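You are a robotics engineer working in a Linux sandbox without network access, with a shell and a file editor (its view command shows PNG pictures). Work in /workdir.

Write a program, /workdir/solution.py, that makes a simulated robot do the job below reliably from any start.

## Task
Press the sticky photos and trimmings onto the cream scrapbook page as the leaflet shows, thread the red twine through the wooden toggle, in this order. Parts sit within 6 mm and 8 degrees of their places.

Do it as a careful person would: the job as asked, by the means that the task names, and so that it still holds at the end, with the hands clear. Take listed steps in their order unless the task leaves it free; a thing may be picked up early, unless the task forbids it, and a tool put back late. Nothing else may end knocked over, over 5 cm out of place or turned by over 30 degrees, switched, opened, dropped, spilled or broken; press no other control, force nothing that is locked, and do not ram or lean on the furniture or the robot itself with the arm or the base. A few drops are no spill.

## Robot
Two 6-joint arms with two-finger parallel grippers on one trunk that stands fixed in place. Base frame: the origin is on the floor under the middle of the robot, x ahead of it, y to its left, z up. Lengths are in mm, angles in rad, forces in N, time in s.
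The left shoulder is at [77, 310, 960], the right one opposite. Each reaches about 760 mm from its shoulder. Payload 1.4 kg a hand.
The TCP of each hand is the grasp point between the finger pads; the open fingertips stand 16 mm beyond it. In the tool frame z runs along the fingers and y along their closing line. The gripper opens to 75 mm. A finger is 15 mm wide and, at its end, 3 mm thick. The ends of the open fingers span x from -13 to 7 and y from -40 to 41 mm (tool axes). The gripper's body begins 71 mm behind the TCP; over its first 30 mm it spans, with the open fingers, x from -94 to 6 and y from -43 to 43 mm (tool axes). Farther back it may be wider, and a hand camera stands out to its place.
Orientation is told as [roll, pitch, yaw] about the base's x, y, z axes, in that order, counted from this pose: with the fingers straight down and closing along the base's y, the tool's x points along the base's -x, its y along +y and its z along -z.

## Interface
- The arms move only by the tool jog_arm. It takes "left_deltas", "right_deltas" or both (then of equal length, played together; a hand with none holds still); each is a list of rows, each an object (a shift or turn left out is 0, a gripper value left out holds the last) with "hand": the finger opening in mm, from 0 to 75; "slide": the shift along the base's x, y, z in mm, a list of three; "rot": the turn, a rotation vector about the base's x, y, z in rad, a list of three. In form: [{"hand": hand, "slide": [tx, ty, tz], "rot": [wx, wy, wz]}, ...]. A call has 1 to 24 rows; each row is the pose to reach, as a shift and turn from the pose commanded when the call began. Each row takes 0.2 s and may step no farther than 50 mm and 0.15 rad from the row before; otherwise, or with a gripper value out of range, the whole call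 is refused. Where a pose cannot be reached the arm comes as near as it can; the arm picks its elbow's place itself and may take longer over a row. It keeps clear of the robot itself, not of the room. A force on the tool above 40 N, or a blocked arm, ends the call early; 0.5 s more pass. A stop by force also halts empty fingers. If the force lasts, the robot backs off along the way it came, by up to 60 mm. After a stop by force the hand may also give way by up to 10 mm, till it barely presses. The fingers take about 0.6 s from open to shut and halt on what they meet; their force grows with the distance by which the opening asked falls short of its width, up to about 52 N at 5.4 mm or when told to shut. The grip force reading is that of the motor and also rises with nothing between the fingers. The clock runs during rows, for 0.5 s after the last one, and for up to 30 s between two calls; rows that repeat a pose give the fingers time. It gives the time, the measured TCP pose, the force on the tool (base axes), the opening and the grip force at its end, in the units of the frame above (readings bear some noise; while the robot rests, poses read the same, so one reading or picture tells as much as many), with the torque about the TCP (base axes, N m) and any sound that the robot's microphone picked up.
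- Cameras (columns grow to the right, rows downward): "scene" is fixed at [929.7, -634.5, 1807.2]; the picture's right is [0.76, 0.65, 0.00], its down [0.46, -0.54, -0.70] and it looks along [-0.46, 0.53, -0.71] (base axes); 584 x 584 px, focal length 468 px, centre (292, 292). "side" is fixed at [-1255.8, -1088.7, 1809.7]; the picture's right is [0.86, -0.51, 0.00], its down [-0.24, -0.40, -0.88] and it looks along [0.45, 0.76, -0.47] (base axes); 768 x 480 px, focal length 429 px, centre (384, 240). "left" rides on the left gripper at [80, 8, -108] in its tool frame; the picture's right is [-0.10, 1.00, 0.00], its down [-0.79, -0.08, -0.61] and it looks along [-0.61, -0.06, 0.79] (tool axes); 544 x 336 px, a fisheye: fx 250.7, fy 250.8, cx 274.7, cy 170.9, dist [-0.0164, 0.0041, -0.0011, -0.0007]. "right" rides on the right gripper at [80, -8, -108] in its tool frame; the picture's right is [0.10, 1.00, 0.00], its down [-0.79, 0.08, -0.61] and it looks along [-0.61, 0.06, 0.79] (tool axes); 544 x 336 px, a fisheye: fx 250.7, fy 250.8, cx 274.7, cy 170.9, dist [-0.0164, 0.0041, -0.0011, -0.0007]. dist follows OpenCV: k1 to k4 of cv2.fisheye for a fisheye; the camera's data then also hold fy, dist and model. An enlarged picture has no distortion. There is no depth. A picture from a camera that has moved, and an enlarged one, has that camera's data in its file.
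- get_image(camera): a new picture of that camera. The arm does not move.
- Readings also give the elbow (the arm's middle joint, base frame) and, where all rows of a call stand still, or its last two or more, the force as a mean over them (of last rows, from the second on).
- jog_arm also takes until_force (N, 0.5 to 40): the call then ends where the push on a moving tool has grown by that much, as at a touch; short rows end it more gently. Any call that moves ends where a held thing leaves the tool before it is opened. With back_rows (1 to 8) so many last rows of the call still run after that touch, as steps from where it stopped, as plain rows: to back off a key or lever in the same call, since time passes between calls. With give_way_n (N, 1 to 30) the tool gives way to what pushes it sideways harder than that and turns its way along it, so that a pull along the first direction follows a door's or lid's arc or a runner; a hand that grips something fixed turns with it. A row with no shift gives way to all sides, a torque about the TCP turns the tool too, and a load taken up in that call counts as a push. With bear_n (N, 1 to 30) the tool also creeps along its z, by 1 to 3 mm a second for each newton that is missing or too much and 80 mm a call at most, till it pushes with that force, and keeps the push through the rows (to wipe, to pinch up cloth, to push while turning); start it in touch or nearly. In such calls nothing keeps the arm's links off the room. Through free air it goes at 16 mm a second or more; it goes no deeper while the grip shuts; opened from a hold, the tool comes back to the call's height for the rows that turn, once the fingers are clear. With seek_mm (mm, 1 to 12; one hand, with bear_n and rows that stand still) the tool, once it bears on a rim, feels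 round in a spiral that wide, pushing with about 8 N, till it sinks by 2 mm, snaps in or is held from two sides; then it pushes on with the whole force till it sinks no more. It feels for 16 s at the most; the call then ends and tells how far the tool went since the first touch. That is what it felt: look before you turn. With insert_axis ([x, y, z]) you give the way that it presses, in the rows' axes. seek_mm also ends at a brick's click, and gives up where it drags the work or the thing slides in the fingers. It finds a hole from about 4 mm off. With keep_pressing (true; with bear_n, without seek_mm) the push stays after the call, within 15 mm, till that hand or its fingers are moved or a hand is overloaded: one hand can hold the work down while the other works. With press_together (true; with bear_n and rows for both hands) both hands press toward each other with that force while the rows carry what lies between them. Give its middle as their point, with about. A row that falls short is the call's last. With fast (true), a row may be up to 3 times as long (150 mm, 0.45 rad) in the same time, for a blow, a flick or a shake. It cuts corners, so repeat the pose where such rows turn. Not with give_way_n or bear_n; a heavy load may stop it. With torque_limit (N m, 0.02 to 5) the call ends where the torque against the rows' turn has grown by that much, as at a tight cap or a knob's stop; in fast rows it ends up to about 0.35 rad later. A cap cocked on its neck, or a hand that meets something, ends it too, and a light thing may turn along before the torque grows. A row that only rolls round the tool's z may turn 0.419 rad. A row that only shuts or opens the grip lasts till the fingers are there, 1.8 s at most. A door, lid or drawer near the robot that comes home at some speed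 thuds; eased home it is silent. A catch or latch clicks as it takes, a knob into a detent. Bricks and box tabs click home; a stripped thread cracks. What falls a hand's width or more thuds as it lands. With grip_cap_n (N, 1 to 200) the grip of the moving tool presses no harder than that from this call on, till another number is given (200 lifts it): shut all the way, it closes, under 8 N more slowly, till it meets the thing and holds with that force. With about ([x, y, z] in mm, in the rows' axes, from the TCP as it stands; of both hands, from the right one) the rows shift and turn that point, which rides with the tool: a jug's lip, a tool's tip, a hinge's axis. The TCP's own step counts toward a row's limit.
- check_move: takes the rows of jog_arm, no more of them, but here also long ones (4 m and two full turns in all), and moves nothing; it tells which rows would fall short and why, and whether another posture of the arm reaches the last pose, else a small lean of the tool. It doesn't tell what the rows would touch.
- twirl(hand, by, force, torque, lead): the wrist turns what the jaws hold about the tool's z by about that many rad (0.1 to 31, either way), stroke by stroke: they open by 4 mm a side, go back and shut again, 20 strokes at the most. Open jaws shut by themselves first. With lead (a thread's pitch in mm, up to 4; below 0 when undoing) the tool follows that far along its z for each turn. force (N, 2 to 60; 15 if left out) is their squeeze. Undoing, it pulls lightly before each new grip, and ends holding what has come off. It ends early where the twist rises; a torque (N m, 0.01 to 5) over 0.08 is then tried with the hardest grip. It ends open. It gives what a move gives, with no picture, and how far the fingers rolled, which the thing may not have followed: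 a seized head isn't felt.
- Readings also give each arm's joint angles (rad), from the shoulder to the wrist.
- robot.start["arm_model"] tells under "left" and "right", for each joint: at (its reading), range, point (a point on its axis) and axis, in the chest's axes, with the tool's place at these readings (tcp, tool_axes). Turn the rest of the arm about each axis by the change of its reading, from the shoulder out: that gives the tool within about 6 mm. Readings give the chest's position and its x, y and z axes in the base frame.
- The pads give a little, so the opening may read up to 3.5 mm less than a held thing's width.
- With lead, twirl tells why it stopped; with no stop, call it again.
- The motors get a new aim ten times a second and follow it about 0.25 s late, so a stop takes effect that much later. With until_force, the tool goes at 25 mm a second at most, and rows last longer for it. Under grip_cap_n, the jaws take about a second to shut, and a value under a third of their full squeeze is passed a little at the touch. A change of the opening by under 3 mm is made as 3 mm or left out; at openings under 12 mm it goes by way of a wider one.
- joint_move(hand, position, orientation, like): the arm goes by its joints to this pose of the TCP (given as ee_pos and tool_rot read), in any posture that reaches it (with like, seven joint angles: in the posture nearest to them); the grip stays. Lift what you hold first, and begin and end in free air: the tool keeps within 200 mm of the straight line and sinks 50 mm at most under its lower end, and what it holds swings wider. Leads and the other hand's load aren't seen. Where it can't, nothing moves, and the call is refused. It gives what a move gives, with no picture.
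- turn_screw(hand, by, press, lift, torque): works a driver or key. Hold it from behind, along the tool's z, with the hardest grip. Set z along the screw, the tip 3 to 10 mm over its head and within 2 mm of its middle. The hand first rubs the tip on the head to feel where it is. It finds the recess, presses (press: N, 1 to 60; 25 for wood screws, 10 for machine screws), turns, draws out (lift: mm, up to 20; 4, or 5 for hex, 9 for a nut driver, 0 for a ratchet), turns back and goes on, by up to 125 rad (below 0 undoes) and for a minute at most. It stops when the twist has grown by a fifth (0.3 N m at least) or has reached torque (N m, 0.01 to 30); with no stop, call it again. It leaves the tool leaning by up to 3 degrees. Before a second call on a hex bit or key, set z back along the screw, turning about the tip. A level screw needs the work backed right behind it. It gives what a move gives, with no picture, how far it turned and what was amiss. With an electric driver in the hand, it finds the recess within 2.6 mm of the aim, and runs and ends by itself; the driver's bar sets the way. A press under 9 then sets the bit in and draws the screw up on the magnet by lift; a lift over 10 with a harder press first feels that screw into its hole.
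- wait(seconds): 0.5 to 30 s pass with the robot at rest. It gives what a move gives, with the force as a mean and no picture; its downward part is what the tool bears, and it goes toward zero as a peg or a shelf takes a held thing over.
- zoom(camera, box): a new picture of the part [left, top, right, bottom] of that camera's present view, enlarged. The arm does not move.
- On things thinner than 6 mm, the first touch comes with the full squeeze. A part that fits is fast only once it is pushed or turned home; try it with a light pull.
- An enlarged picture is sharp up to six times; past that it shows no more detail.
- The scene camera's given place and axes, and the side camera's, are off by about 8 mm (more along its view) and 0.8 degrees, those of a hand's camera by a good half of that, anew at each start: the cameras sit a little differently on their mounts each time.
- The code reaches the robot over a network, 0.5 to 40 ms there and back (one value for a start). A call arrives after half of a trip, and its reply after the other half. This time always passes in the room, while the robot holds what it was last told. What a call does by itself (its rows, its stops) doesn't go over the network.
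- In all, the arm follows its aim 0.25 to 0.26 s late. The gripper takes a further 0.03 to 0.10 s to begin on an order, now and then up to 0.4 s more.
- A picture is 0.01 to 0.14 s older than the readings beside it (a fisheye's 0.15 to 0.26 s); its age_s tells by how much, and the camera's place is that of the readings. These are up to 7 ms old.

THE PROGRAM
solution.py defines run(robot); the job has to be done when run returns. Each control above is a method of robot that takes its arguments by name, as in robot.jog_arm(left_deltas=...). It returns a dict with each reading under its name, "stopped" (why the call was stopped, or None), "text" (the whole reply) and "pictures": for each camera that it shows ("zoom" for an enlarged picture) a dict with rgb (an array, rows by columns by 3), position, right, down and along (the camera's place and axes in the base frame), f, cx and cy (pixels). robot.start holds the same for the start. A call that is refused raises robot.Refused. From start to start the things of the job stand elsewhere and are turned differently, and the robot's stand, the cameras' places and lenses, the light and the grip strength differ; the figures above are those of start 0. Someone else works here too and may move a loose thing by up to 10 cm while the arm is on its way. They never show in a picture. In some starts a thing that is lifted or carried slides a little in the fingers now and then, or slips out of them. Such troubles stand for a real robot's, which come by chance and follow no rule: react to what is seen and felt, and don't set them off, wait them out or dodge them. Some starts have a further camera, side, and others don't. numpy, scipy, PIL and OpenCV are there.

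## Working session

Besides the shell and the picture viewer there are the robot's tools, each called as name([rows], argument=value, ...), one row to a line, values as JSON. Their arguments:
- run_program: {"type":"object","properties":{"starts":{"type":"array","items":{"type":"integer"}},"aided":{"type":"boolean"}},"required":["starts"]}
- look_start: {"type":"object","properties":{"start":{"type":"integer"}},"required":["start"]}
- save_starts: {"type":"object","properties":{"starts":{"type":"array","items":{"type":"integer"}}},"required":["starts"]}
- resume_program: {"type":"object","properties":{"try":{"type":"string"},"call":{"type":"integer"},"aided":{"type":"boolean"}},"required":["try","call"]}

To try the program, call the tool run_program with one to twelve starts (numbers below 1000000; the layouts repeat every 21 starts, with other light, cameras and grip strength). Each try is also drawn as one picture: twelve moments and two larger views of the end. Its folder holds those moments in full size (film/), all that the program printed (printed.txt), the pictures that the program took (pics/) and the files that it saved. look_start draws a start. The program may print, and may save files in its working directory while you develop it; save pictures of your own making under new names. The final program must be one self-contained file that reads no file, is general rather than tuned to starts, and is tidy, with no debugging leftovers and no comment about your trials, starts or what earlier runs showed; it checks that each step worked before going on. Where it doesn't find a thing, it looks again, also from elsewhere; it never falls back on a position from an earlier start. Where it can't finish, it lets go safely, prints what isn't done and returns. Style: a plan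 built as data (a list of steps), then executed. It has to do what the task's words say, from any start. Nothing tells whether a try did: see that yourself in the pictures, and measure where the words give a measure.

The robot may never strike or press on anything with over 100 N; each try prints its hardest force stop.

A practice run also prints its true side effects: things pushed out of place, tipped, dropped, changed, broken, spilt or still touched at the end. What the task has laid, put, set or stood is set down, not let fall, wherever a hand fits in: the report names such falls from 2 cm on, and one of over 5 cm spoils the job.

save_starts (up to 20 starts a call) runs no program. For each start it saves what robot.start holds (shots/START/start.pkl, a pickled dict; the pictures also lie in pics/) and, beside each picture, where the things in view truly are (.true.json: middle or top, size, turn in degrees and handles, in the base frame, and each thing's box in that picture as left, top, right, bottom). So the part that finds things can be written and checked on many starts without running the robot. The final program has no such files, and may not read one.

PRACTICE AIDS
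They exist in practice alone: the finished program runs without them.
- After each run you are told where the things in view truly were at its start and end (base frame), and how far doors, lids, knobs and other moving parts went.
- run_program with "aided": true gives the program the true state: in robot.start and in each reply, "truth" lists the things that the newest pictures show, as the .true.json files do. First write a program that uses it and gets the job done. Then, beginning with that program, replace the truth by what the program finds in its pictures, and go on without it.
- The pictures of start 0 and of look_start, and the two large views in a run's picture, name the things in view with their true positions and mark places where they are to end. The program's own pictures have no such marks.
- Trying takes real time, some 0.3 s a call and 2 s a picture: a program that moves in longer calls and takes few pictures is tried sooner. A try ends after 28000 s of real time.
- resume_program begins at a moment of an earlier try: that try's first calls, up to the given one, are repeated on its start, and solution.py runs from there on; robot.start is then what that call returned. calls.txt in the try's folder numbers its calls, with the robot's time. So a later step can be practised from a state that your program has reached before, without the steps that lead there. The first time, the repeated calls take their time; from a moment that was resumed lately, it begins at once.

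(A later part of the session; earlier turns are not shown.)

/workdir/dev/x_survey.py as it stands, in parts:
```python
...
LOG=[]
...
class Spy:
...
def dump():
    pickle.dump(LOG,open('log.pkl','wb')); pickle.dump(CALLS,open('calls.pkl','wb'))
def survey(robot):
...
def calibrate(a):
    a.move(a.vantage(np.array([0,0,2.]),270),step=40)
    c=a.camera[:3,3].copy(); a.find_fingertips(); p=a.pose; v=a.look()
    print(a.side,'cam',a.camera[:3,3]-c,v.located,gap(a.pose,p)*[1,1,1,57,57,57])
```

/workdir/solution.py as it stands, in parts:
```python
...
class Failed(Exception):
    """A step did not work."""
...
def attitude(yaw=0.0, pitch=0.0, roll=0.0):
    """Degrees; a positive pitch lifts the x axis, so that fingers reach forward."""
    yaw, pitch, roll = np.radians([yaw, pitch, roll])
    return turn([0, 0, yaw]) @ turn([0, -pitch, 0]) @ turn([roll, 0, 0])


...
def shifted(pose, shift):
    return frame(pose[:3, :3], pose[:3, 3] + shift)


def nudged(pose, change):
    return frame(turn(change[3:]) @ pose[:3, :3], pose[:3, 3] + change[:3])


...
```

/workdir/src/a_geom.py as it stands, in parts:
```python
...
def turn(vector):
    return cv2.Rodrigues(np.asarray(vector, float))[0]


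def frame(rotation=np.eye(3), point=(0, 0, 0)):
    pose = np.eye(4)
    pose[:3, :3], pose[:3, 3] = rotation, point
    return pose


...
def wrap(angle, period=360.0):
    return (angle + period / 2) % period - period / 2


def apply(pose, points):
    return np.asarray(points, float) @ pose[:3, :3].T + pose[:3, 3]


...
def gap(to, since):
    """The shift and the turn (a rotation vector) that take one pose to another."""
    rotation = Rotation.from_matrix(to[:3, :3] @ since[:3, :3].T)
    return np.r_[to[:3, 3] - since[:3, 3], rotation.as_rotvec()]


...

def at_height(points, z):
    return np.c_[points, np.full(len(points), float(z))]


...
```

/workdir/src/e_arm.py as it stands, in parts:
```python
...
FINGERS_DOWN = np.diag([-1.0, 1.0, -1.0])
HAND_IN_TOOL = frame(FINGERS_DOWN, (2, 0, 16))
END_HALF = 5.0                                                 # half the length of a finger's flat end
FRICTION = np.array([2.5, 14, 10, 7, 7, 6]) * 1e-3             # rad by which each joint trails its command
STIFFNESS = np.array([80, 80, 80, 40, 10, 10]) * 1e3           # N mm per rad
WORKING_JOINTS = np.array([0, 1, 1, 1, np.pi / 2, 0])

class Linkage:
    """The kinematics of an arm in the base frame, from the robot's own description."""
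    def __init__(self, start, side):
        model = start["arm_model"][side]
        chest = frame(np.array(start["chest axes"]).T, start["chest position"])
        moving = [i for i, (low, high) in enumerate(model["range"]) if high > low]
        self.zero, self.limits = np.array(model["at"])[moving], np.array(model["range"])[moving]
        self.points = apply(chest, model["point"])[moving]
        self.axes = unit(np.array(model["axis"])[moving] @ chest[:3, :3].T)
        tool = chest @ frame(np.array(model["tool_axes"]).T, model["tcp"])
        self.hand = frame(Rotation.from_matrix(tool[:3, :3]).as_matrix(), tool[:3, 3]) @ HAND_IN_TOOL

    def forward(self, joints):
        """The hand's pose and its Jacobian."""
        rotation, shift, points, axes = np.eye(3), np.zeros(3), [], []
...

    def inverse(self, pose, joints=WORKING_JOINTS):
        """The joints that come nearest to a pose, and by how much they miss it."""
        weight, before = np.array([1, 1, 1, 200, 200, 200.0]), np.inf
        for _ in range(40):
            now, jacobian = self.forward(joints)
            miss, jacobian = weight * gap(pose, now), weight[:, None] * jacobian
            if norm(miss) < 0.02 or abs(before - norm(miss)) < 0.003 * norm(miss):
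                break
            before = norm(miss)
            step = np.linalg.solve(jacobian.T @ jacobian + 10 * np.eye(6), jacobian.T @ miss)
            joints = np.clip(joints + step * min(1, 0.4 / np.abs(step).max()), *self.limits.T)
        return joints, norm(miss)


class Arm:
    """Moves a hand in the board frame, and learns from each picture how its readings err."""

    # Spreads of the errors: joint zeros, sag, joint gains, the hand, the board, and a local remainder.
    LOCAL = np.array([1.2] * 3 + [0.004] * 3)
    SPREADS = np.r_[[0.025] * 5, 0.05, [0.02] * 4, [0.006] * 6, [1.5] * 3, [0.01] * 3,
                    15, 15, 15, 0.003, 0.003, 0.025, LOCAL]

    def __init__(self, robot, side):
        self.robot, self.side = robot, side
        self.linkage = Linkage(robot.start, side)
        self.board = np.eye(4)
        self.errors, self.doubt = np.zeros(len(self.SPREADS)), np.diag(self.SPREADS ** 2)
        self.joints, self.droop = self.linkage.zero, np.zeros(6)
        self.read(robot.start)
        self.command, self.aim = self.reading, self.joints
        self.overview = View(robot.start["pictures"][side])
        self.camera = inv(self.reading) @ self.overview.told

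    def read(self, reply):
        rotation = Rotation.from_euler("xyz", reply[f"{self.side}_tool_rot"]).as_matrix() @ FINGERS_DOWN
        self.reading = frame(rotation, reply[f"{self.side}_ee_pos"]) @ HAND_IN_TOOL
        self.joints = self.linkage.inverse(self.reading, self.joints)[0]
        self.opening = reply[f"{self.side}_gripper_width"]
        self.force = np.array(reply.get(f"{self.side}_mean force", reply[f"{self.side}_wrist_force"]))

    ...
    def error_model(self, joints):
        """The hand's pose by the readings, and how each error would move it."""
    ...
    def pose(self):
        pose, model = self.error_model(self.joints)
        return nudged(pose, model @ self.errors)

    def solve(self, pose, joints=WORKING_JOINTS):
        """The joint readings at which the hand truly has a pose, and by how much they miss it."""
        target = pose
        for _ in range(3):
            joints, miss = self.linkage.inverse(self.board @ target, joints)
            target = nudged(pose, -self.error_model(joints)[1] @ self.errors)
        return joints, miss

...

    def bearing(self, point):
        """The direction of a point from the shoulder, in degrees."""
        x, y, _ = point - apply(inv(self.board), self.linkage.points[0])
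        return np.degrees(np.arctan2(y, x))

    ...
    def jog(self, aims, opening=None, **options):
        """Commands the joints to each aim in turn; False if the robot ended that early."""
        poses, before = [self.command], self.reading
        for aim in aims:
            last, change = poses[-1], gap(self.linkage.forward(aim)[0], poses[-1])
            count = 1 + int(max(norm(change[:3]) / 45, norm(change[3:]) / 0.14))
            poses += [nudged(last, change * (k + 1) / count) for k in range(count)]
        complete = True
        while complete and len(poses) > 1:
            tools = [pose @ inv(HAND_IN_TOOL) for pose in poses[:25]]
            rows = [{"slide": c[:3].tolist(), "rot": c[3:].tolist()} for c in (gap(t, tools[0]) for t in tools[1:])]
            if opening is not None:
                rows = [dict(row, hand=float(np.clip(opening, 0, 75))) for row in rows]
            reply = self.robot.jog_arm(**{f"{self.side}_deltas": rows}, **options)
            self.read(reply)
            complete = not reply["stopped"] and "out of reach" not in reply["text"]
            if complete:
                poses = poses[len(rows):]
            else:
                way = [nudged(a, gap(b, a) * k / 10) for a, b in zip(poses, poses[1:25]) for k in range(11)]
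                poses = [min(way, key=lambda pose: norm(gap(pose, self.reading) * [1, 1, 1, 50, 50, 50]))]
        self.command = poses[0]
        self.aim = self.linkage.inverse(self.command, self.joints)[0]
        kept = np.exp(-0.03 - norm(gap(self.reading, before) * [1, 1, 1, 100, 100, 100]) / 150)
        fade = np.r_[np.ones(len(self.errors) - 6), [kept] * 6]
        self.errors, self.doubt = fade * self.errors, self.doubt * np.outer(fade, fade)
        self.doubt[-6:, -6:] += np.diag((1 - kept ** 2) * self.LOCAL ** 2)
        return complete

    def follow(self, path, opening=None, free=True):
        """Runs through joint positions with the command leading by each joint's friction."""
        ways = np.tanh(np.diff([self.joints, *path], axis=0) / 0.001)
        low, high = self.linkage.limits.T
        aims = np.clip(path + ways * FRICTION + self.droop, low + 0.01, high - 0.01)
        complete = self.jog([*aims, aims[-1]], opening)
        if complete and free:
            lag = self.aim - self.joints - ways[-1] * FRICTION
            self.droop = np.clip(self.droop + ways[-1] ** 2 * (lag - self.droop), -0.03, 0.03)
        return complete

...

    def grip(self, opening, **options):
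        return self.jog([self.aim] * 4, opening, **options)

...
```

```bash
cd /workdir && head -20 runs/011_start0/printed.txt; ls runs/011_start0; python3 -c "
import pickle,numpy as np
np.set_printoptions(precision=3,suppress=True,linewidth=170)
C=pickle.load(open('runs/011_start0/calls.pkl','rb'))
for n,k,kw,r in C[19:]:
    if k=='jog_arm':
        print(n,[ (np.round(x['slide'],1).tolist(),np.round(x['rot'],3).tolist()) for x in kw['right_deltas']]); print(r['right_ee_pos'],r['right_tool_rot'],r['right_joint angles']); print(r['text'][:200])
S=pickle.load(open('shots/0/start.pkl','rb'))
print(S['arm_model']['right'])
"
```

```text
board [13. -8. 26.] 0.0 [ 9.8 -2.1 12.6] -0.012966910470932912
right cam [-4.6 -0.1  5.7] True [12.4 -2.7 13.7 -0.9 -0.9  3.2]
11 True moved [-445.7  357.  -372.1 -239.1  -32.   -12.9] lag [ -2.6  23.1 -29.5  17.8  -9.3  10.3] droop [-2.2  3.1 -9.2  5.3 -1.3 -3.7] F [-2.9  0.5 -0.6] [ -8. 114.  72. 103. 153.  -3.]
want [  1.6  24.5 -50.7  21.7   2.4  10.5]
13 True moved [  3.6  32.7 -65.6  30.3   6.9  15.1] lag [  0.3  15.  -14.6   9.2   0.1   5.7] droop [ -0.1   9.1 -19.5  10.8  -2.3   4.3] F [-3.1  0.9  0.2] [ -8. 118.  65. 106. 154.  -1.]
[-0.4 -0.4  0.3]
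want [-2.  -8.4 15.3 -8.7 -4.6 -4.7]
14 True moved [ -4.5  -5.5  21.8 -15.9 -11.4  -5.4] lag [ -1.6 -15.9  -1.1   2.3  -6.9  -5.7] droop [-1.7  1.  -4.6  2.2 -6.7 -0.3] F [ 4.6 -0.4  0.1] [ -8. 117.  67. 104. 153.  -2.]
[0.3 0.2 3.1]
want [ 2.5 -3.  -6.2  7.1  6.6  0.6]
15 True moved [ 4.7 -1.9 -7.8 13.5 10.2  0.6] lag [  0.9 -16.9 -19.5   9.8   3.5   3.4] droop [  0.6  -1.9 -11.1   9.3   0.1   0.3] F [-0.5  0.5 -0.6] [ -8. 117.  67. 106. 154.  -2.]
[ 1.4 -0.6  0.3]
16 True moved [ -12.2 -231.7  453.9   39.9    7.6  -11.8] lag [ -1.9 -13.8  -1.3   4.2   9.2  -3.7] droop [-1.5 -3.  -9.5  2.8 -3.5  0.3] F [ 0.5  0.  -0.1] [ -9.  94. 112. 110. 155.  -3.]
want [-0.1  6.8 -9.9  1.5  8.9  1. ]
18 True moved [  0.6   2.3 -12.7   1.    9.7   3.6] lag [ -0.2  18.6 -18.5   3.9   8.4   4.2] droop [  0.6   0.2 -11.3  -2.8   2.2   2.1] F [-1.9 -0.2  0.2] [ -9.  94. 111. 110. 156.  -2.]
[-1.7 -0.  -2.4]
want [-0.6  4.3  3.   0.2 -1.  -2.6]
19 True moved [ 0.1  8.  11.2 -0.1 -0.4 -4.9] lag [-1.4 15.  -6.8 -0.5 -4.6 -3. ] droop [ 0.6  4.6 -8.5 -2.5  1.4  0.6] F [0.8 0.3 0.5] [ -9.  95. 112. 110. 156.  -3.]
[ 3.  -0.3  3.1]
want [-0.6 -3.8 -7.9  0.1 -0.8  2.2]
calls.pkl
calls.txt
film
film.png
log.pkl
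pics
printed.txt
solution.py
20 [([13.2, -0.7, 18.8], [-0.006, -0.06, -0.014]), ([13.2, -0.7, 18.8], [-0.006, -0.06, -0.014])]
[493.7, -336.7, 814.9] [0.014, 0.0, -0.061] [-0.087, 0.948, 0.0, 1.101, 1.094, 1.557, -0.026]
t: 19.0
left_ee_pos: [282.0, 430.5, 977.1]
left_tool_rot: [0.002, -0.004, -0.002]
left_wrist_force: [0.0, -0.5, -0.2]
left_torque: [0.04, 0.01, -0.04]
left_gripper_width: 75.0
left_grip_force: 0.0
lef
21 [([6.4, -22.7, -12.0], [0.005, 0.011, 0.012]), ([17.6, -45.5, -12.3], [0.005, -0.01, 0.012]), ([28.6, -68.4, -12.7], [0.005, -0.031, 0.012]), ([39.5, -91.1, -13.1], [0.005, -0.052, 0.012]), ([39.5, -91.1, -13.1], [0.005, -0.052, 0.012])]
[540.6, -429.2, 817.4] [0.016, -0.094, -0.063] [-0.257, 1.208, 0.0, 0.572, 1.269, 1.538, -0.194]
t: 20.6
left_ee_pos: [282.1, 430.5, 977.2]
left_tool_rot: [0.002, -0.004, -0.002]
left_wrist_force: [0.3, 0.3, -0.1]
left_torque: [0.01, -0.04, -0.01]
left_gripper_width: 75.0
left_grip_force: 0.1
lef
23 [([-20.6, 5.6, -33.6], [0.017, 0.078, 0.0]), ([-41.2, 11.2, -67.4], [0.034, 0.155, 0.0]), ([-61.8, 16.8, -101.2], [0.051, 0.233, 0.0]), ([-82.5, 22.5, -135.2], [0.069, 0.311, 0.0]), ([-103.2, 28.1, -169.2], [0.086, 0.388, 0.0]), ([-123.9, 33.7, -203.4], [0.103, 0.466, 0.0]), ([-144.7, 39.4, -237.6], [0.12, 0.544, 0.0]), ([-144.7, 39.4, -237.6], [0.12, 0.544, 0.0])]
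[513.0, -421.6, 771.3] [0.033, 0.017, -0.061] [-0.255, 1.225, 0.0, 0.74, 1.199, 1.543, -0.194]
t: 21.8
left_ee_pos: [282.1, 431.2, 977.0]
left_tool_rot: [0.004, -0.004, -0.002]
left_wrist_force: [0.4, 0.6, -0.9]
left_torque: [-0.03, 0.02, 0.03]
left_gripper_width: 75.0
left_grip_force: 0.1
left
24 [([15.3, -1.2, 28.8], [-0.014, -0.06, 0.003]), ([-7.1, 4.6, -8.6], [0.006, 0.025, 0.002]), ([-29.6, 10.4, -46.1], [0.026, 0.11, 0.001]), ([-52.0, 16.2, -83.7], [0.046, 0.195, 0.0]), ([-74.5, 22.0, -121.4], [0.066, 0.279, -0.0]), ([-97.1, 27.8, -159.3], [0.086, 0.364, -0.001]), ([-119.7, 33.6, -197.2], [0.106, 0.449, -0.002]), ([-119.7, 33.6, -197.2], [0.106, 0.449, -0.002])]
[507.7, -420.4, 770.0] [0.009, 0.068, -0.054] [-0.243, 1.278, 0.0, 0.651, 1.281, 1.576, -0.188]
t: 24.0
left_ee_pos: [282.0, 431.3, 977.0]
left_tool_rot: [0.004, -0.004, -0.002]
left_wrist_force: [-0.9, 1.3, 0.8]
left_torque: [0.02, 0.0, 0.02]
left_gripper_width: 75.0
left_grip_force: 0.0
left_j
25 [([20.2, -7.3, 32.4], [-0.032, -0.064, 0.005]), ([-2.3, -1.2, -4.8], [-0.008, 0.018, 0.003]), ([-24.7, 4.8, -42.1], [0.016, 0.101, 0.001]), ([-47.2, 10.9, -79.5], [0.04, 0.183, -0.001]), ([-69.8, 17.0, -117.0], [0.063, 0.265, -0.003]), ([-92.3, 23.0, -154.7], [0.087, 0.347, -0.005]), ([-115.0, 29.1, -192.4], [0.111, 0.43, -0.007]), ([-115.0, 29.1, -192.4], [0.111, 0.43, -0.007])]
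[504.8, -419.9, 771.2] [0.014, 0.11, -0.05] [-0.243, 1.358, 0.0, 0.496, 1.4, 1.58, -0.19]
t: 25.9
left_ee_pos: [281.9, 431.4, 977.0]
left_tool_rot: [0.004, -0.004, -0.002]
left_wrist_force: [-0.1, -0.1, 1.2]
left_torque: [-0.04, -0.03, 0.02]
left_gripper_width: 75.0
left_grip_force: 0.1
le
{'at': [-0.61348, 0.08744, 0.0, 1.79943, 1.25, 1.58284, -0.6086], 'range': [[-2.58309, 3.01942], [-1.53589, 2.05949], [0.0, 0.0], [0.03491, 3.05433], [-1.53589, 1.53589], [0.03491, 3.10669], [-2.05949, 2.05949]], 'point': [[60.0, -300.0, -40.9], [76.4, -311.5, 0.0], [76.4, -311.5, 0.0], [95.2, -324.8, 263.0], [300.9, -469.6, 243.9], [333.4, -492.5, 170.0], [301.0, -470.2, 134.6]], 'axis': [[0.0, 0.0, 1.0], [0.5757, 0.8176, 0.0], [0.0, 0.0, 0.0], [0.5757, 0.8176, 0.0], [0.5757, 0.8176, 0.0], [-0.8176, 0.5757, -0.0047], [-0.0031, -0.0126, -0.9999]], 'slides': [False, False, False, False, False, False, False], 'tcp': [256.6, -471.7, 3.7], 'tool_axes': [[-1.0, 0.0049, 0.0031], [0.0049, 0.9999, -0.0126], [-0.0031, -0.0126, -0.9999]]}
```

```bash
cd /workdir && python3 - <<'EOF'
s=open('src/e_arm.py').read()
a=s.index("    def inverse(self, pose, joints=WORKING_JOINTS):")
b=s.index("class Arm:")
new='''    def inverse(self, pose):
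        """The joints for a pose, elbow up, and the reach to spare (below zero if it falls short)."""
        (base, shoulder, elbow, knuckle), (upright, hinge, _, _, tilt, roll) = self.points[:4], self.axes
        moved = pose @ inv(self.hand)
        swing = angle_about(upright, self.wrist - base, apply(moved, self.wrist) - base)
        back = turn(-swing * upright)
        wrist, rotation = base + back @ (apply(moved, self.wrist) - base), back @ moved[:3, :3]
        lean = np.arcsin(np.clip([hinge @ rotation @ roll, hinge @ roll], -1, 1))
        sideways = (lean[0] - lean[1]) * np.sign(np.cross(tilt, roll) @ hinge)
        pitch = angle_about(hinge, turn(sideways * tilt) @ roll, rotation @ roll)
        spin = angle_about(roll, tilt, (turn(pitch * hinge) @ turn(sideways * tilt)).T @ rotation @ tilt)
        span = wrist - turn(pitch * hinge) @ (self.wrist - knuckle) - shoulder
        upper, fore = elbow - shoulder, knuckle - elbow
        cosine = (span @ span - upper @ upper - fore @ fore) / (2 * norm(upper) * norm(fore))
        bend = np.arccos(np.clip(cosine, -1, 1)) - angle_about(hinge, upper, fore)
        lift = angle_about(hinge, upper + turn(bend * hinge) @ fore, span)
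        joints = self.zero + [swing, lift, bend, pitch - lift - bend, sideways, spin]
        middle = self.limits.mean(1)
        return middle + wrap(joints - middle, 2 * np.pi), norm(upper) + norm(fore) - norm(span)


'''
s=s[:a]+new+s[b:]
s=s.replace('''tool[:3, 3]) @ HAND_IN_TOOL

    def forward''','''tool[:3, 3]) @ HAND_IN_TOOL
        self.wrist = self.points[5] + self.axes[5] * (self.axes[5] @ (self.points[4] - self.points[5]))

    def forward''')
open('src/e_arm.py','w').write(s)
s=open('src/a_geom.py').read()
s=s.replace('''def at_height(''','''def angle_about(axis, since, to):
    return np.arctan2(axis @ np.cross(since, to), since @ to - (axis @ since) * (axis @ to))


def at_height(''')
open('src/a_geom.py','w').write(s)
EOF
cat > dev/t6.py <<'EOF'
import pickle,glob,time
exec(''.join(open(f).read() for f in sorted(glob.glob('src/*.py'))))
np.set_printoptions(precision=3,suppress=True,linewidth=170)
S=pickle.load(open('shots/0/start.pkl','rb'))
rng=np.random.default_rng(0)
for side in('left','right'):
    L=Linkage(S,side); w=0;t=time.time()
    for i in range(300):
        q=np.array([0,.8,1.3,.5,1.57,0])+rng.uniform(-1,1,6)*[1.5,.7,.9,1,1,2]
        P=L.forward(q)[0]; q2,sp=L.inverse(P)
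        w=max(w,np.abs(gap(L.forward(q2)[0],P)*[1,1,1,200,200,200]).max())
    print(side,w,(time.time()-t)/300)
C=pickle.load(open('runs/011_start0/calls.pkl','rb'))
for n,k,kw,r in C:
    if k=='jog_arm':
        R=Rotation.from_euler("xyz", r["right_tool_rot"]).as_matrix() @ FINGERS_DOWN
        q,sp=L.inverse(frame(R,r['right_ee_pos'])@HAND_IN_TOOL)
        print(n,(q-np.delete(r['right_joint angles'],2))*1e3,sp)
EOF
python3 dev/t6.py
```

```text
left 0.07871887386738763 0.0005652872721354167
right 0.016948691634979696 0.0005652570724487305
1 [ 0.273  1.21  -0.641  0.843  0.695  0.628] 148.82621524319165
2 [ 0.841  0.677 -0.147  0.73   1.053  1.252] 140.49735388047185
5 [-0.334 -0.364 -1.054  1.116  0.733  0.074] 46.09145597086939
6 [ 0.261 -0.259  0.362  0.563 -0.209 -1.331] 45.81637400551875
8 [-1.719 -0.063  0.408  0.271 -0.211 -0.311] 45.82132701184071
11 [-0.453 -0.873  2.921 -2.606  0.745  0.832] 14.590196142285777
13 [ 0.153  0.678 -2.339  0.552  0.618 -2.04 ] 10.882243073131235
14 [ 0.621 -1.917  3.534 -1.392 -0.774 -0.402] 12.065300440933697
15 [ 0.299  0.152 -2.234  2.114  1.462  0.242] 11.638192031095684
16 [ 0.064  2.49  -2.324  2.044  0.083  1.467] 49.09207134791512
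18 [-1.38   2.82  -3.008  3.071 -1.187 -0.973] 47.70837556860232
19 [-1.268 -1.206  1.175  0.998  0.393  0.145] 48.92734315557436
20 [-0.472 -2.231  0.625  0.53  -0.236 -0.066] 47.128512444698686
21 [-0.31   3.243 -4.353  4.492 -1.038  0.854] 6.900984630157495
23 [ 0.106  0.477 -1.495  1.606 -1.361  0.46 ] 15.934193519947769
24 [-0.825 -2.283  2.815 -0.496 -1.29  -0.975] 10.996030831007602
25 [ 0.12  -0.761 -0.358 -0.675 -1.987 -1.299] 4.203383914419533
```

```bash
cd /workdir && python3 -c "
import pickle,numpy as np
np.set_printoptions(precision=3,suppress=True,linewidth=170)
C=pickle.load(open('runs/011_start0/calls.pkl','rb'))
for n,k,kw,r in C:
    if k=='jog_arm':
        print(n,r['left_ee_pos'],r['left_tool_rot'],r['left_joint angles'],r.get('chest position'),r.get('chest axes'))
print(C[-1][3].keys())
"
```

```text
1 [281.1, 430.4, 975.8] [0.0, 0.001, -0.002] [-0.456, 0.089, 0.0, 1.749, 1.304, 1.571, -0.459] [-0.1, 0.0, 959.8] [[1.0, 0.0, 0.0], [0.0, 1.0, 0.0], [0.0, 0.0, 1.0]]
2 [281.2, 430.5, 975.8] [0.0, 0.0, -0.002] [-0.456, 0.089, 0.0, 1.749, 1.304, 1.571, -0.459] [-0.1, 0.0, 959.8] [[1.0, 0.0, 0.0], [0.0, 1.0, 0.0], [0.0, 0.0, 1.0]]
5 [281.4, 430.4, 976.1] [0.0, 0.0, -0.002] [-0.456, 0.089, 0.0, 1.749, 1.304, 1.571, -0.457] [-0.1, 0.0, 959.8] [[1.0, 0.0, 0.0], [0.0, 1.0, 0.0], [0.0, 0.0, 1.0]]
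6 [281.5, 430.5, 976.2] [0.002, -0.002, -0.002] [-0.456, 0.089, 0.0, 1.747, 1.304, 1.571, -0.457] [-0.1, 0.0, 959.8] [[1.0, 0.0, 0.0], [0.0, 1.0, 0.0], [0.0, 0.0, 1.0]]
8 [281.6, 430.5, 976.3] [0.002, -0.002, -0.002] [-0.456, 0.087, 0.0, 1.747, 1.304, 1.571, -0.457] [-0.1, 0.0, 959.8] [[1.0, 0.0, 0.0], [0.0, 1.0, 0.0], [0.0, 0.0, 1.0]]
11 [281.7, 430.4, 976.7] [0.002, -0.002, -0.002] [-0.456, 0.087, 0.0, 1.747, 1.304, 1.571, -0.457] [-0.1, 0.0, 959.8] [[1.0, 0.0, 0.0], [0.0, 1.0, 0.0], [0.0, 0.0, 1.0]]
13 [281.8, 430.4, 976.7] [0.002, -0.002, -0.002] [-0.456, 0.087, 0.0, 1.747, 1.304, 1.571, -0.457] [-0.1, 0.0, 959.8] [[1.0, 0.0, 0.0], [0.0, 1.0, 0.0], [0.0, 0.0, 1.0]]
14 [281.8, 430.4, 976.8] [0.002, -0.002, -0.002] [-0.456, 0.087, 0.0, 1.747, 1.304, 1.571, -0.457] [-0.1, 0.0, 959.8] [[1.0, 0.0, 0.0], [0.0, 1.0, 0.0], [0.0, 0.0, 1.0]]
15 [281.8, 430.5, 976.8] [0.002, -0.004, -0.002] [-0.456, 0.087, 0.0, 1.747, 1.304, 1.571, -0.457] [-0.1, 0.0, 959.8] [[1.0, 0.0, 0.0], [0.0, 1.0, 0.0], [0.0, 0.0, 1.0]]
16 [281.9, 430.5, 976.9] [0.002, -0.004, -0.002] [-0.456, 0.087, 0.0, 1.745, 1.304, 1.571, -0.457] [-0.1, 0.0, 959.8] [[1.0, 0.0, 0.0], [0.0, 1.0, 0.0], [0.0, 0.0, 1.0]]
18 [281.9, 430.5, 977.0] [0.002, -0.004, -0.002] [-0.456, 0.087, 0.0, 1.745, 1.304, 1.571, -0.457] [-0.1, 0.0, 959.8] [[1.0, 0.0, 0.0], [0.0, 1.0, 0.0], [0.0, 0.0, 1.0]]
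19 [282.0, 430.5, 977.0] [0.002, -0.004, -0.002] [-0.456, 0.087, 0.0, 1.745, 1.304, 1.571, -0.457] [-0.1, 0.0, 959.8] [[1.0, 0.0, 0.0], [0.0, 1.0, 0.0], [0.0, 0.0, 1.0]]
20 [282.0, 430.5, 977.1] [0.002, -0.004, -0.002] [-0.456, 0.087, 0.0, 1.745, 1.304, 1.571, -0.457] [-0.1, 0.0, 959.8] [[1.0, 0.0, 0.0], [0.0, 1.0, 0.0], [0.0, 0.0, 1.0]]
21 [282.1, 430.5, 977.2] [0.002, -0.004, -0.002] [-0.456, 0.087, 0.0, 1.745, 1.304, 1.571, -0.457] [-0.1, 0.0, 959.8] [[1.0, 0.0, 0.0], [0.0, 1.0, 0.0], [0.0, 0.0, 1.0]]
23 [282.1, 431.2, 977.0] [0.004, -0.004, -0.002] [-0.456, 0.087, 0.0, 1.745, 1.304, 1.573, -0.459] [-0.1, 0.0, 959.8] [[1.0, 0.0, 0.0], [0.0, 1.0, 0.0], [0.0, 0.0, 1.0]]
24 [282.0, 431.3, 977.0] [0.004, -0.004, -0.002] [-0.457, 0.087, 0.0, 1.745, 1.304, 1.573, -0.459] [-0.2, 0.1, 959.8] [[1.0, 0.0, 0.0001], [0.0, 1.0, -0.0001], [-0.0001, 0.0001, 1.0]]
25 [281.9, 431.4, 977.0] [0.004, -0.004, -0.002] [-0.457, 0.087, 0.0, 1.745, 1.304, 1.573, -0.459] [-0.2, 0.0, 959.8] [[1.0, -0.0001, 0.0001], [0.0001, 1.0, 0.0], [-0.0001, 0.0, 1.0]]
dict_keys(['stopped', 'text', 't', 'left_ee_pos', 'left_tool_rot', 'left_wrist_force', 'left_torque', 'left_gripper_width', 'left_grip_force', 'left_joint angles', 'left_elbow', 'right_ee_pos', 'right_tool_rot', 'right_wrist_force', 'right_torque', 'right_gripper_width', 'right_grip_force', 'right_joint angles', 'right_elbow', 'right hand out of reach, approached as far as the arm can', "right joints allow a turn about the tool's z of", 'chest position', 'chest axes', 'stops so far', 'stopped in row 7 (right hand)', 'truth'])
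```

```bash
cd /workdir && python3 - <<'EOF'
s=open('src/e_arm.py').read()
s=s.replace("self.joints, self.droop = self.linkage.zero, np.zeros(6)","self.droop, self.friction = np.zeros(6), FRICTION")
s=s.replace("self.joints = self.linkage.inverse(self.reading, self.joints)[0]","self.joints = self.linkage.inverse(self.reading)[0]")
s=s.replace("self.aim = self.linkage.inverse(self.command, self.joints)[0]","self.aim = self.linkage.inverse(self.command)[0]")
s=s.replace("FRICTION = np.array([2.5, 14, 10, 7, 7, 6]) * 1e-3 ","FRICTION = np.array([1.5, 15, 8, 5, 5, 4.0]) * 1e-3")
a=s.index("    def solve(self, pose"); b=s.index("    def bearing(")
s=s[:a]+'''    def solve(self, pose):
        """The joint readings at which the hand truly has a pose, and the reach to spare."""
        joints, spare = self.linkage.inverse(self.board @ pose)
        for _ in range(2):
            joints, spare = self.linkage.inverse(self.board @ nudged(pose, -self.error_model(joints)[1] @ self.errors))
        low, high = self.linkage.limits.T
        return joints, min(spare, 100 * (joints - low).min(), 100 * (high - joints).min())

    def reaches(self, pose, spare=12):
        return self.solve(pose)[1] > spare

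'''+s[b:]
a=s.index("    def follow(self"); b=s.index("    def grip(")
s=s[:a]+'''    def follow(self, path, opening=None, learn=True):
        """Runs through joint positions with the command leading by as much as each joint trails."""
        aims, held, before = [], self.joints, self.pose
        for joints in path:
            way = np.sign(joints - held) * (np.abs(joints - held) > SMALLEST_STEP)
            held = np.where(way, joints, held)
            aims.append(np.clip(held + way * self.friction + self.droop, *self.linkage.limits.T))
        complete = self.jog([*aims, aims[-1]], opening)
        if complete and learn:
            short, near = way ** 2 * (held - self.joints), norm(gap(self.pose, before)[:3]) < 15
            self.droop = np.clip(self.droop + GD * short, -0.03, 0.03)
            self.friction = np.clip(self.friction + near * GF * way * short, 0.3 * FRICTION, 2 * FRICTION)
        return complete

    def line(self, pose, step):
        """Joint positions along the straight way to a pose."""
        start = self.pose
        change = gap(pose, start)
        count = 1 + int(max(norm(change[:3]) / step, norm(change[3:]) / 0.1))
        path, spare = zip(*(self.solve(nudged(start, change * (k + 1) / count)) for k in range(count)))
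        if min(spare) < 0:
            raise Failed(f"the way is out of the {self.side} arm's reach")
        return path

    def move(self, pose, step=30.0, within=None, opening=None, learn=True):
        """Goes straight to a pose, and corrects what is left till it is within a distance of it."""
        complete = self.follow(self.line(pose, step), opening, learn)
        for _ in range(6 if within else 0):
            if not complete or norm(gap(pose, self.pose) * [1, 1, 1, 30, 30, 30]) < within:
                break
            complete = self.follow(self.line(pose, step))
        return complete

'''+s[b:]
s=s.replace("WORKING_JOINTS = ","SMALLEST_STEP = np.array([0.5, 1, 1, 2, 3, 4]) * 1e-3\nGD, GF = 0.5, 0.3\nWORKING_JOINTS = ")
open('src/e_arm.py','w').write(s)
EOF
cat > dev/x2.py <<'EOF'
def run(robot):
    global GD,GF
    robot=Spy(robot)
    arms,page,z=survey(robot)
    a=arms['right']; calibrate(a)
    oj=a.jog
    def jog(aims,*k,**kw):
        j0=a.joints.copy(); r=oj(aims,*k,**kw)
        LOG.append((j0,a.aim.copy(),a.joints.copy(),a.droop.copy(),a.friction.copy()))
        return r
    a.jog=jog
    rng=np.random.default_rng(1)
    for GD,GF in((.5,.3),(.3,.15),(.7,.3)):
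      for x,y,yaw in [(100,-215,0),(-90,-205,0),(0,0,0)]:
        for pt in range(0,40,5):
            P=frame(attitude(yaw,pt),(x,y,45))
            if a.reaches(P): break
        out=[]
        for d in((0,0,0),rng.normal(size=3)*3):
            es=[]
            for i in range(5):
                Q=shifted(P,d); a.move(Q); es.append(norm(gap(Q,a.pose)[:3]))
            out.append(np.array(es))
        print(GD,GF,pt,*out,a.droop*1e3,a.friction*1e3)
    dump()
EOF
cat src/*.py dev/x_survey.py dev/x2.py > solution.py
```

```text
(no output)
```

run_program(starts=[0], aided=true)

```text
start 0: the program ran to its end; ended at 104 s after 100 calls; force stops 0; side effects: none; picture: runs/012_start0/film.png
truly, at the start (base frame, mm): big wheel photo middle [595.0, 95.0, 766.0], turned -90.0 degrees; pier photo middle [595.0, -335.0, 766.0], turned -90.0 degrees; lighthouse photo middle [595.0, 190.0, 766.0], turned -90.0 degrees; title banner middle [500.0, 150.0, 766.0], turned -90.0 degrees; journaling tag middle [405.0, -420.0, 766.0], turned -90.0 degrees; fair ticket middle [610.0, -430.0, 766.0], turned -90.0 degrees; pink heart middle [534.0, -425.0, 766.0], turned -90.0 degrees; yellow star middle [493.0, -335.0, 766.0], turned -90.0 degrees; stitched green button middle [405.0, -325.0, 766.0], turned -90.0 degrees; stitched blue button middle [420.0, 190.0, 766.0], turned -90.0 degrees; wooden toggle middle [420.0, 100.0, 772.0], turned -90.0 degrees; red twine middle [612.0, 362.0, 745.0]
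truly, at the end (base frame, mm): big wheel photo middle [595.0, 95.0, 766.0], turned -90.0 degrees; pier photo middle [595.0, -335.0, 766.0], turned -90.0 degrees; lighthouse photo middle [595.0, 190.0, 766.0], turned -90.0 degrees; title banner middle [500.0, 150.0, 766.0], turned -90.0 degrees; journaling tag middle [405.0, -420.0, 766.0], turned -90.0 degrees; fair ticket middle [610.0, -430.0, 766.0], turned -90.0 degrees; pink heart middle [534.0, -425.0, 766.0], turned -90.0 degrees; yellow star middle [493.0, -335.0, 766.0], turned -90.0 degrees; stitched green button middle [405.0, -325.0, 766.0], turned -90.0 degrees; stitched blue button middle [420.0, 190.0, 766.0], turned -90.0 degrees; wooden toggle middle [420.0, 100.0, 772.0], turned -90.0 degrees; red twine middle [612.0, 362.0, 745.0]; scrapbook page middle [495.0, -120.0, 755.0], turned -90.0 degrees; black project board middle [495.0, -120.0, 751.0], turned -90.0 degrees; page leaflet middle [889.0, 4.0, 873.0], turned -99.0 degrees
board [13. -8. 26.] 0.0 [ 9.8 -2.1 12.6] -0.012932097152448373
right cam [-4.2 -0.   5.2] True [11.8 -2.1 14.1 -1.  -0.9  3.3]
0.5 0.3 15 [1.7 1.7 1.3 2.3 2.4] [4.5 3.5 2.3 1.5 0.2] [ 1.6 -8.4  3.5 -3.6 -2.1  1.4] [ 2.2 16.4 10.4  8.5  4.8  4.8]
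0.5 0.3 0 [1.7 1.7 1.1 0.3 0.2] [2.  2.5 1.4 0.9 0.7] [ 2.6  0.1 -3.7  2.5 -0.6  3.1] [ 2.1 15.7 10.4  5.9  5.9  5.8]
0.5 0.3 0 [3.1 1.1 1.  1.3 0.6] [2.8 2.7 3.6 5.2 1.3] [ 1.1 -1.2 -6.1  6.3 -1.6  1.6] [ 2.1 15.3  3.   2.1  5.3  5.8]
0.3 0.15 15 [1.8 1.2 2.8 1.6 0.7] [0.9 1.4 2.2 0.6 0.6] [ 1.5 -0.  -8.6  2.2 -1.4  1.7] [ 1.1 15.4  3.8  2.1  5.3  5.8]
0.3 0.15 0 [2.8 2.1 0.2 0.7 0.5] [2.9 1.4 0.5 0.8 0.9] [ 1.9  1.9 -2.   1.1  0.4  1.7] [ 1.1 15.8  5.8  2.8  6.2  5.8]
0.3 0.15 0 [1.9 1.7 4.8 2.9 0.9] [5.  3.1 3.9 3.  1.1] [ 1.2 -0.1  1.   0.6 -0.1  1.8] [ 1.3 15.7  4.2  4.7  5.6  5.8]
0.7 0.3 15 [5.2 1.4 2.4 3.1 4.2] [4.  1.5 1.2 1.  0.4] [-0.9 -3.2 -6.8  3.  -1.2  0.7] [ 1.1 13.7  2.4  1.5  5.2  5. ]
0.7 0.3 0 [3.6 0.6 0.5 0.1 1.4] [1.5 1.8 1.3 1.5 1.2] [ 1.3 -2.8 -5.4  4.4  0.6 -0.6] [ 1.3 14.3  4.   2.5  5.9  4.4]
0.7 0.3 0 [2.8 0.9 1.9 2.1 2.1] [2.  0.9 1.  2.  0.8] [-2.   1.2 -3.5 -3.7  0.8 -0.4] [ 1.3 16.3  6.6  7.2  5.   4.8]
```

```bash
cd /workdir && python3 -c "
import pickle,numpy as np
np.set_printoptions(precision=0,suppress=True,linewidth=190,formatter={'float':lambda x:'%5.1f'%x})
L=pickle.load(open('runs/012_start0/log.pkl','rb'))
for j0,aim,j,d,f in L[:62]:
    print(np.clip((j-j0)*1e3,-99,99),(aim-j)*1e3)
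"; ls -la --time-style=full-iso runs/012_start0 runs/012_start0/pics | head -30
```

```text
[-99.0  99.0 -99.0 -99.0 -28.7  -5.5] [ -3.2  26.9 -37.6  21.4  -9.5   3.7]
[ -1.0  17.0 -33.4  13.5  -4.3  -1.0] [  1.3  14.2 -13.5  12.2  -6.8   1.1]
[  3.6  -4.7  11.3  -2.7   2.5   1.6] [ -1.0 -12.9  -5.7   3.9  -4.6  -1.4]
[ -4.3  -2.3   7.6  -4.3  -2.3  -1.3] [ -1.1 -13.9  -9.8   6.0   0.2   1.4]
[  1.8  -5.4  -1.8  -4.9  -0.0   0.8] [  0.4 -10.0 -17.9  14.3  -2.1  -0.7]
[  3.0   6.8 -27.5  22.5   2.3   0.9] [  2.6  19.7 -10.3   8.2  -4.4  -0.8]
[  0.6  13.6  -0.9   4.3  -0.3  -2.4] [  3.8   9.4   0.7  -4.6  -1.9   2.5]
[  1.4   2.5  -7.1   1.5  -1.5   2.3] [  3.8 -23.7  14.2 -13.5  -0.7   6.6]
[ -0.0  -3.6   4.5  -5.0   1.2   1.0] [  1.6 -29.6  21.8 -17.1  -3.3   0.4]
[  0.5 -12.2  17.9 -10.6   0.5  -1.5] [  1.1 -24.0  12.5 -11.1  -2.7   2.8]
[ -4.4 -99.0  99.0 -99.0   7.5  -1.0] [  1.9 -16.2   6.2  -0.5   2.7   2.4]
[  2.5   3.3  -3.8  11.4   0.2   0.5] [  5.0  17.6 -14.7  10.9   9.4   0.9]
[  0.8   9.5  -5.8   0.1  10.1   0.8] [  2.0  12.2 -12.1   2.2   4.7   0.5]
[ -0.8  -4.1   1.3   1.9  -3.0  -0.8] [  0.6 -20.6  10.3   0.4  -6.6   2.2]
[ -0.2   0.2   0.4  -1.6  -0.0  -0.2] [  3.0  -3.9  -1.5   3.9  -0.6   1.6]
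[  4.7 -26.5  29.2  -7.7  -0.1   2.7] [  6.9 -10.4   1.7  -3.3  -0.5   9.6]
[  4.2   4.2  -3.4   7.2   0.1   0.2] [  4.2  21.0 -19.0   7.1  -0.7   2.9]
[ -1.8   9.9  -8.8  -6.0  -0.1   0.2] [ -0.0  15.9 -14.2  -3.1  -0.5   2.9]
[  0.7  -2.1   1.8   0.4  -0.0   0.7] [ -1.1 -13.8   5.2   2.1  -0.6   2.4]
[ -2.9   0.9  -0.2   1.3  -2.0   1.1] [  0.8 -16.1   7.1   1.2   1.4   2.1]
[ 99.0  99.0 -99.0  99.0  -3.8  99.0] [  1.1  28.8 -35.2  21.5   3.2   5.9]
[ -3.0   4.9  -3.0   2.7   5.6  -0.1] [ -1.8  30.4 -42.7  25.4   6.0   1.7]
[ -1.5  10.2 -22.2   9.9  -2.4  -0.5] [ -0.7  26.7 -35.0  24.0   2.1   2.1]
[  3.7   1.4  -4.8  10.3   5.8  -0.4] [  0.3 -11.4   2.3   4.3   3.2   2.0]
[ -2.6   1.9  -3.0   0.7  -0.9  -0.6] [ -1.6 -16.1  11.2  -4.9  -0.7   2.2]
[  3.2 -16.3  37.8 -21.5  -0.0   0.2] [  1.7 -12.1  -9.7   7.6  -1.6   1.4]
[ -1.8  15.3 -31.1  24.4  -2.6  -0.9] [  4.4  13.6 -13.6   4.8   1.0   2.5]
[  3.1  -9.6  24.0 -18.1   1.5   2.2] [  3.5 -17.9 -11.3   4.5  -3.1  -0.6]
[ -1.2  -4.4 -21.8   3.8   0.9  -1.1] [  2.5 -15.7  -4.4   2.5  -2.5   2.7]
[  1.3   3.8  12.0   3.4  -0.7   1.2] [  3.1  13.6  -2.7   2.8  -0.9   0.4]
[-99.0   3.9 -16.8 -99.0 -18.6 -99.0] [  0.9  14.9 -10.7   3.7  -6.3  -4.0]
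[  2.9  -1.1  -1.6  -1.4   0.2   0.9] [  2.7   0.1  -9.7  -0.6  -1.6   0.7]
[ -2.2   1.8  10.9 -13.6  -0.1  -0.2] [  0.6  14.4 -17.5  11.6  -1.3   1.9]
[  2.1  -1.4 -10.9  16.4   0.1   0.1] [  2.5   0.5  -9.7   2.5  -1.5   1.5]
[ -2.0   0.6   1.4  -5.0  -0.1   0.0] [  0.9  15.3  -8.0   2.7  -1.4   1.6]
[  2.3  10.5 -29.2  17.7   0.3   1.3] [  2.2  12.7  -2.9   1.5  -1.7   0.4]
[ -1.7  -3.1   3.4  -0.2  -0.2  -0.7] [  0.9 -15.3   1.1  -3.0  -1.2   2.4]
[  1.5   0.4  10.3  -5.7  -0.0  -0.5] [  2.1  14.7  -7.7   0.6  -1.4   2.1]
[ -0.8  -0.7  -3.6   0.3  -0.3  -0.8] [  0.4  -0.0 -11.5   1.9  -1.1   2.4]
[  0.6  -0.9   2.8  -3.9   0.1   0.6] [  0.8  16.6 -15.8   6.0  -1.5   1.1]
[  0.4 -99.0  99.0 -99.0   9.8  -1.2] [  4.2  -9.0  -3.9   1.2   3.1   2.8]
[  0.7   3.6  -2.6   2.9   3.1   0.7] [  4.0  20.1  -5.7  -0.4   7.7   0.9]
[ -0.3   4.1   2.3  -1.4   1.1  -0.3] [  4.6  17.3  -3.3   3.9   8.3   1.9]
[  1.3   0.9  -3.7   4.9   0.0   1.3] [  3.9 -15.4   1.0  -2.4   0.5   0.4]
[ -0.8  -0.3   0.4  -0.2   0.0  -0.8] [  3.4 -16.2   2.8  -4.7   0.5   2.5]
[ -0.7  -6.6  11.6 -13.9  -0.2   0.3] [  1.0 -15.0   7.5  -2.7   0.7   1.4]
[ -0.0  -0.0   9.0   1.1  -0.8  -0.0] [  2.5   1.2   1.7  -0.3   1.4   1.7]
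[ -0.2   2.4  -5.8   1.4   2.0  -0.2] [  2.7  -1.2  -5.7  -0.7   8.5   1.8]
[ -0.8  -0.7  -0.3   0.1  -2.0  -0.8] [  3.3 -16.6   7.7  -5.6   3.1   2.5]
[  2.9  -5.6   7.5  -8.1   5.9  -0.1] [  1.8 -11.7   2.1   0.9   5.4   1.8]
[ 99.0  99.0 -99.0  99.0  -6.6  99.0] [  1.9  22.6 -22.2  15.9   7.0   7.9]
[ -1.5   5.0  -9.1   7.6   8.3   0.4] [  0.8  19.0 -17.4  11.9   3.6   1.4]
[  1.8   3.4 -29.7  19.0  -4.5  -0.1] [ -0.2  -0.1   9.9  -5.0  -4.8   1.9]
[ -1.1  -1.7   9.8  -4.6   0.7   0.9] [  0.3 -14.4  17.0  -9.8  -0.7   0.9]
[  0.7   0.5   8.7  -3.8  -0.1  -1.3] [  0.9 -15.8  14.9 -10.5   0.0   3.2]
[ -1.5  11.6  -1.2  -1.0  -0.8   0.5] [ -0.1  19.7 -19.6   6.6   0.7   1.4]
[  0.4   8.4 -20.8   2.1   1.2   0.5] [ -0.8  11.9  -7.5   7.2  -1.2   1.3]
[ -1.1  -6.7  12.3   4.7  -1.2   1.8] [ -0.1 -15.8  -1.6   4.2   1.1  -0.0]
[  1.1   3.3 -26.8   5.1   0.3  -0.7] [ -0.0  -3.2   6.2  -5.6  -0.3   2.5]
[ -1.2  -3.3  19.5  -9.9  -0.5  -1.3] [  0.0 -16.1   3.3  -1.9   0.4   3.1]
[-99.0 -25.2  39.7 -99.0 -12.3 -99.0] [  1.0  24.2 -29.4  10.7  -8.3  -8.5]
[  3.4  16.3 -43.0  12.9   0.9  -7.3] [  0.9  13.9  -4.8   1.6  -2.8  -4.3]
runs/012_start0:
total 1700
drwxr-xr-x  4 agent agent    4096 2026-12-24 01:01:01.131281708 +0000 .
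drwxr-xr-x 14 agent agent    4096 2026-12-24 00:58:45.915276005 +0000 ..
-rw-r--r--  1 agent agent  414618 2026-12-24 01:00:51.251281291 +0000 calls.pkl
-rw-r--r--  1 agent agent    1782 1970-01-01 00:00:00.000000000 +0000 calls.txt
drwxr-xr-x  2 agent agent    4096 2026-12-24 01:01:01.095281706 +0000 film
-rw-r--r--  1 agent agent 1224421 1970-01-01 00:00:00.000000000 +0000 film.png
-rw-r--r--  1 agent agent   35492 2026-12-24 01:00:51.247281291 +0000 log.pkl
drwxr-xr-x  2 agent agent    4096 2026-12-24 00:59:02.960076664 +0000 pics
-rw-r--r--  1 agent agent    1195 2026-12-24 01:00:51.243281291 +0000 printed.txt
-rw-r--r--  1 agent agent   35133 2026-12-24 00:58:45.919461186 +0000 solution.py

runs/012_start0/pics:
total 3900
drwxr-xr-x 2 agent agent   4096 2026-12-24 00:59:02.960076664 +0000 .
drwxr-xr-x 4 agent agent   4096 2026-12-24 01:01:01.131281708 +0000 ..
-rw-r--r-- 1 agent agent    275 1970-01-01 00:00:00.000000000 +0000 000_left.json
-rw-r--r-- 1 agent agent 244827 1970-01-01 00:00:00.000000000 +0000 000_left.png
-rw-r--r-- 1 agent agent    276 1970-01-01 00:00:00.000000000 +0000 000_right.json
-rw-r--r-- 1 agent agent 296687 1970-01-01 00:00:00.000000000 +0000 000_right.png
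-rw-r--r-- 1 agent agent    194 1970-01-01 00:00:00.000000000 +0000 000_scene.json
-rw-r--r-- 1 agent agent 513851 1970-01-01 00:00:00.000000000 +0000 000_scene.png
-rw-r--r-- 1 agent agent    199 1970-01-01 00:00:00.000000000 +0000 000_side.json
-rw-r--r-- 1 agent agent 575782 1970-01-01 00:00:00.000000000 +0000 000_side.png
-rw-r--r-- 1 agent agent    194 1970-01-01 00:00:00.000000000 +0000 003_scene.json
-rw-r--r-- 1 agent agent 514342 1970-01-01 00:00:00.000000000 +0000 003_scene.png
-rw-r--r-- 1 agent agent    195 1970-01-01 00:00:00.000000000 +0000 004_zoom.json
-rw-r--r-- 1 agent agent 546104 1970-01-01 00:00:00.000000000 +0000 004_zoom.png
-rw-r--r-- 1 agent agent    194 1970-01-01 00:00:00.000000000 +0000 008_zoom.json
```

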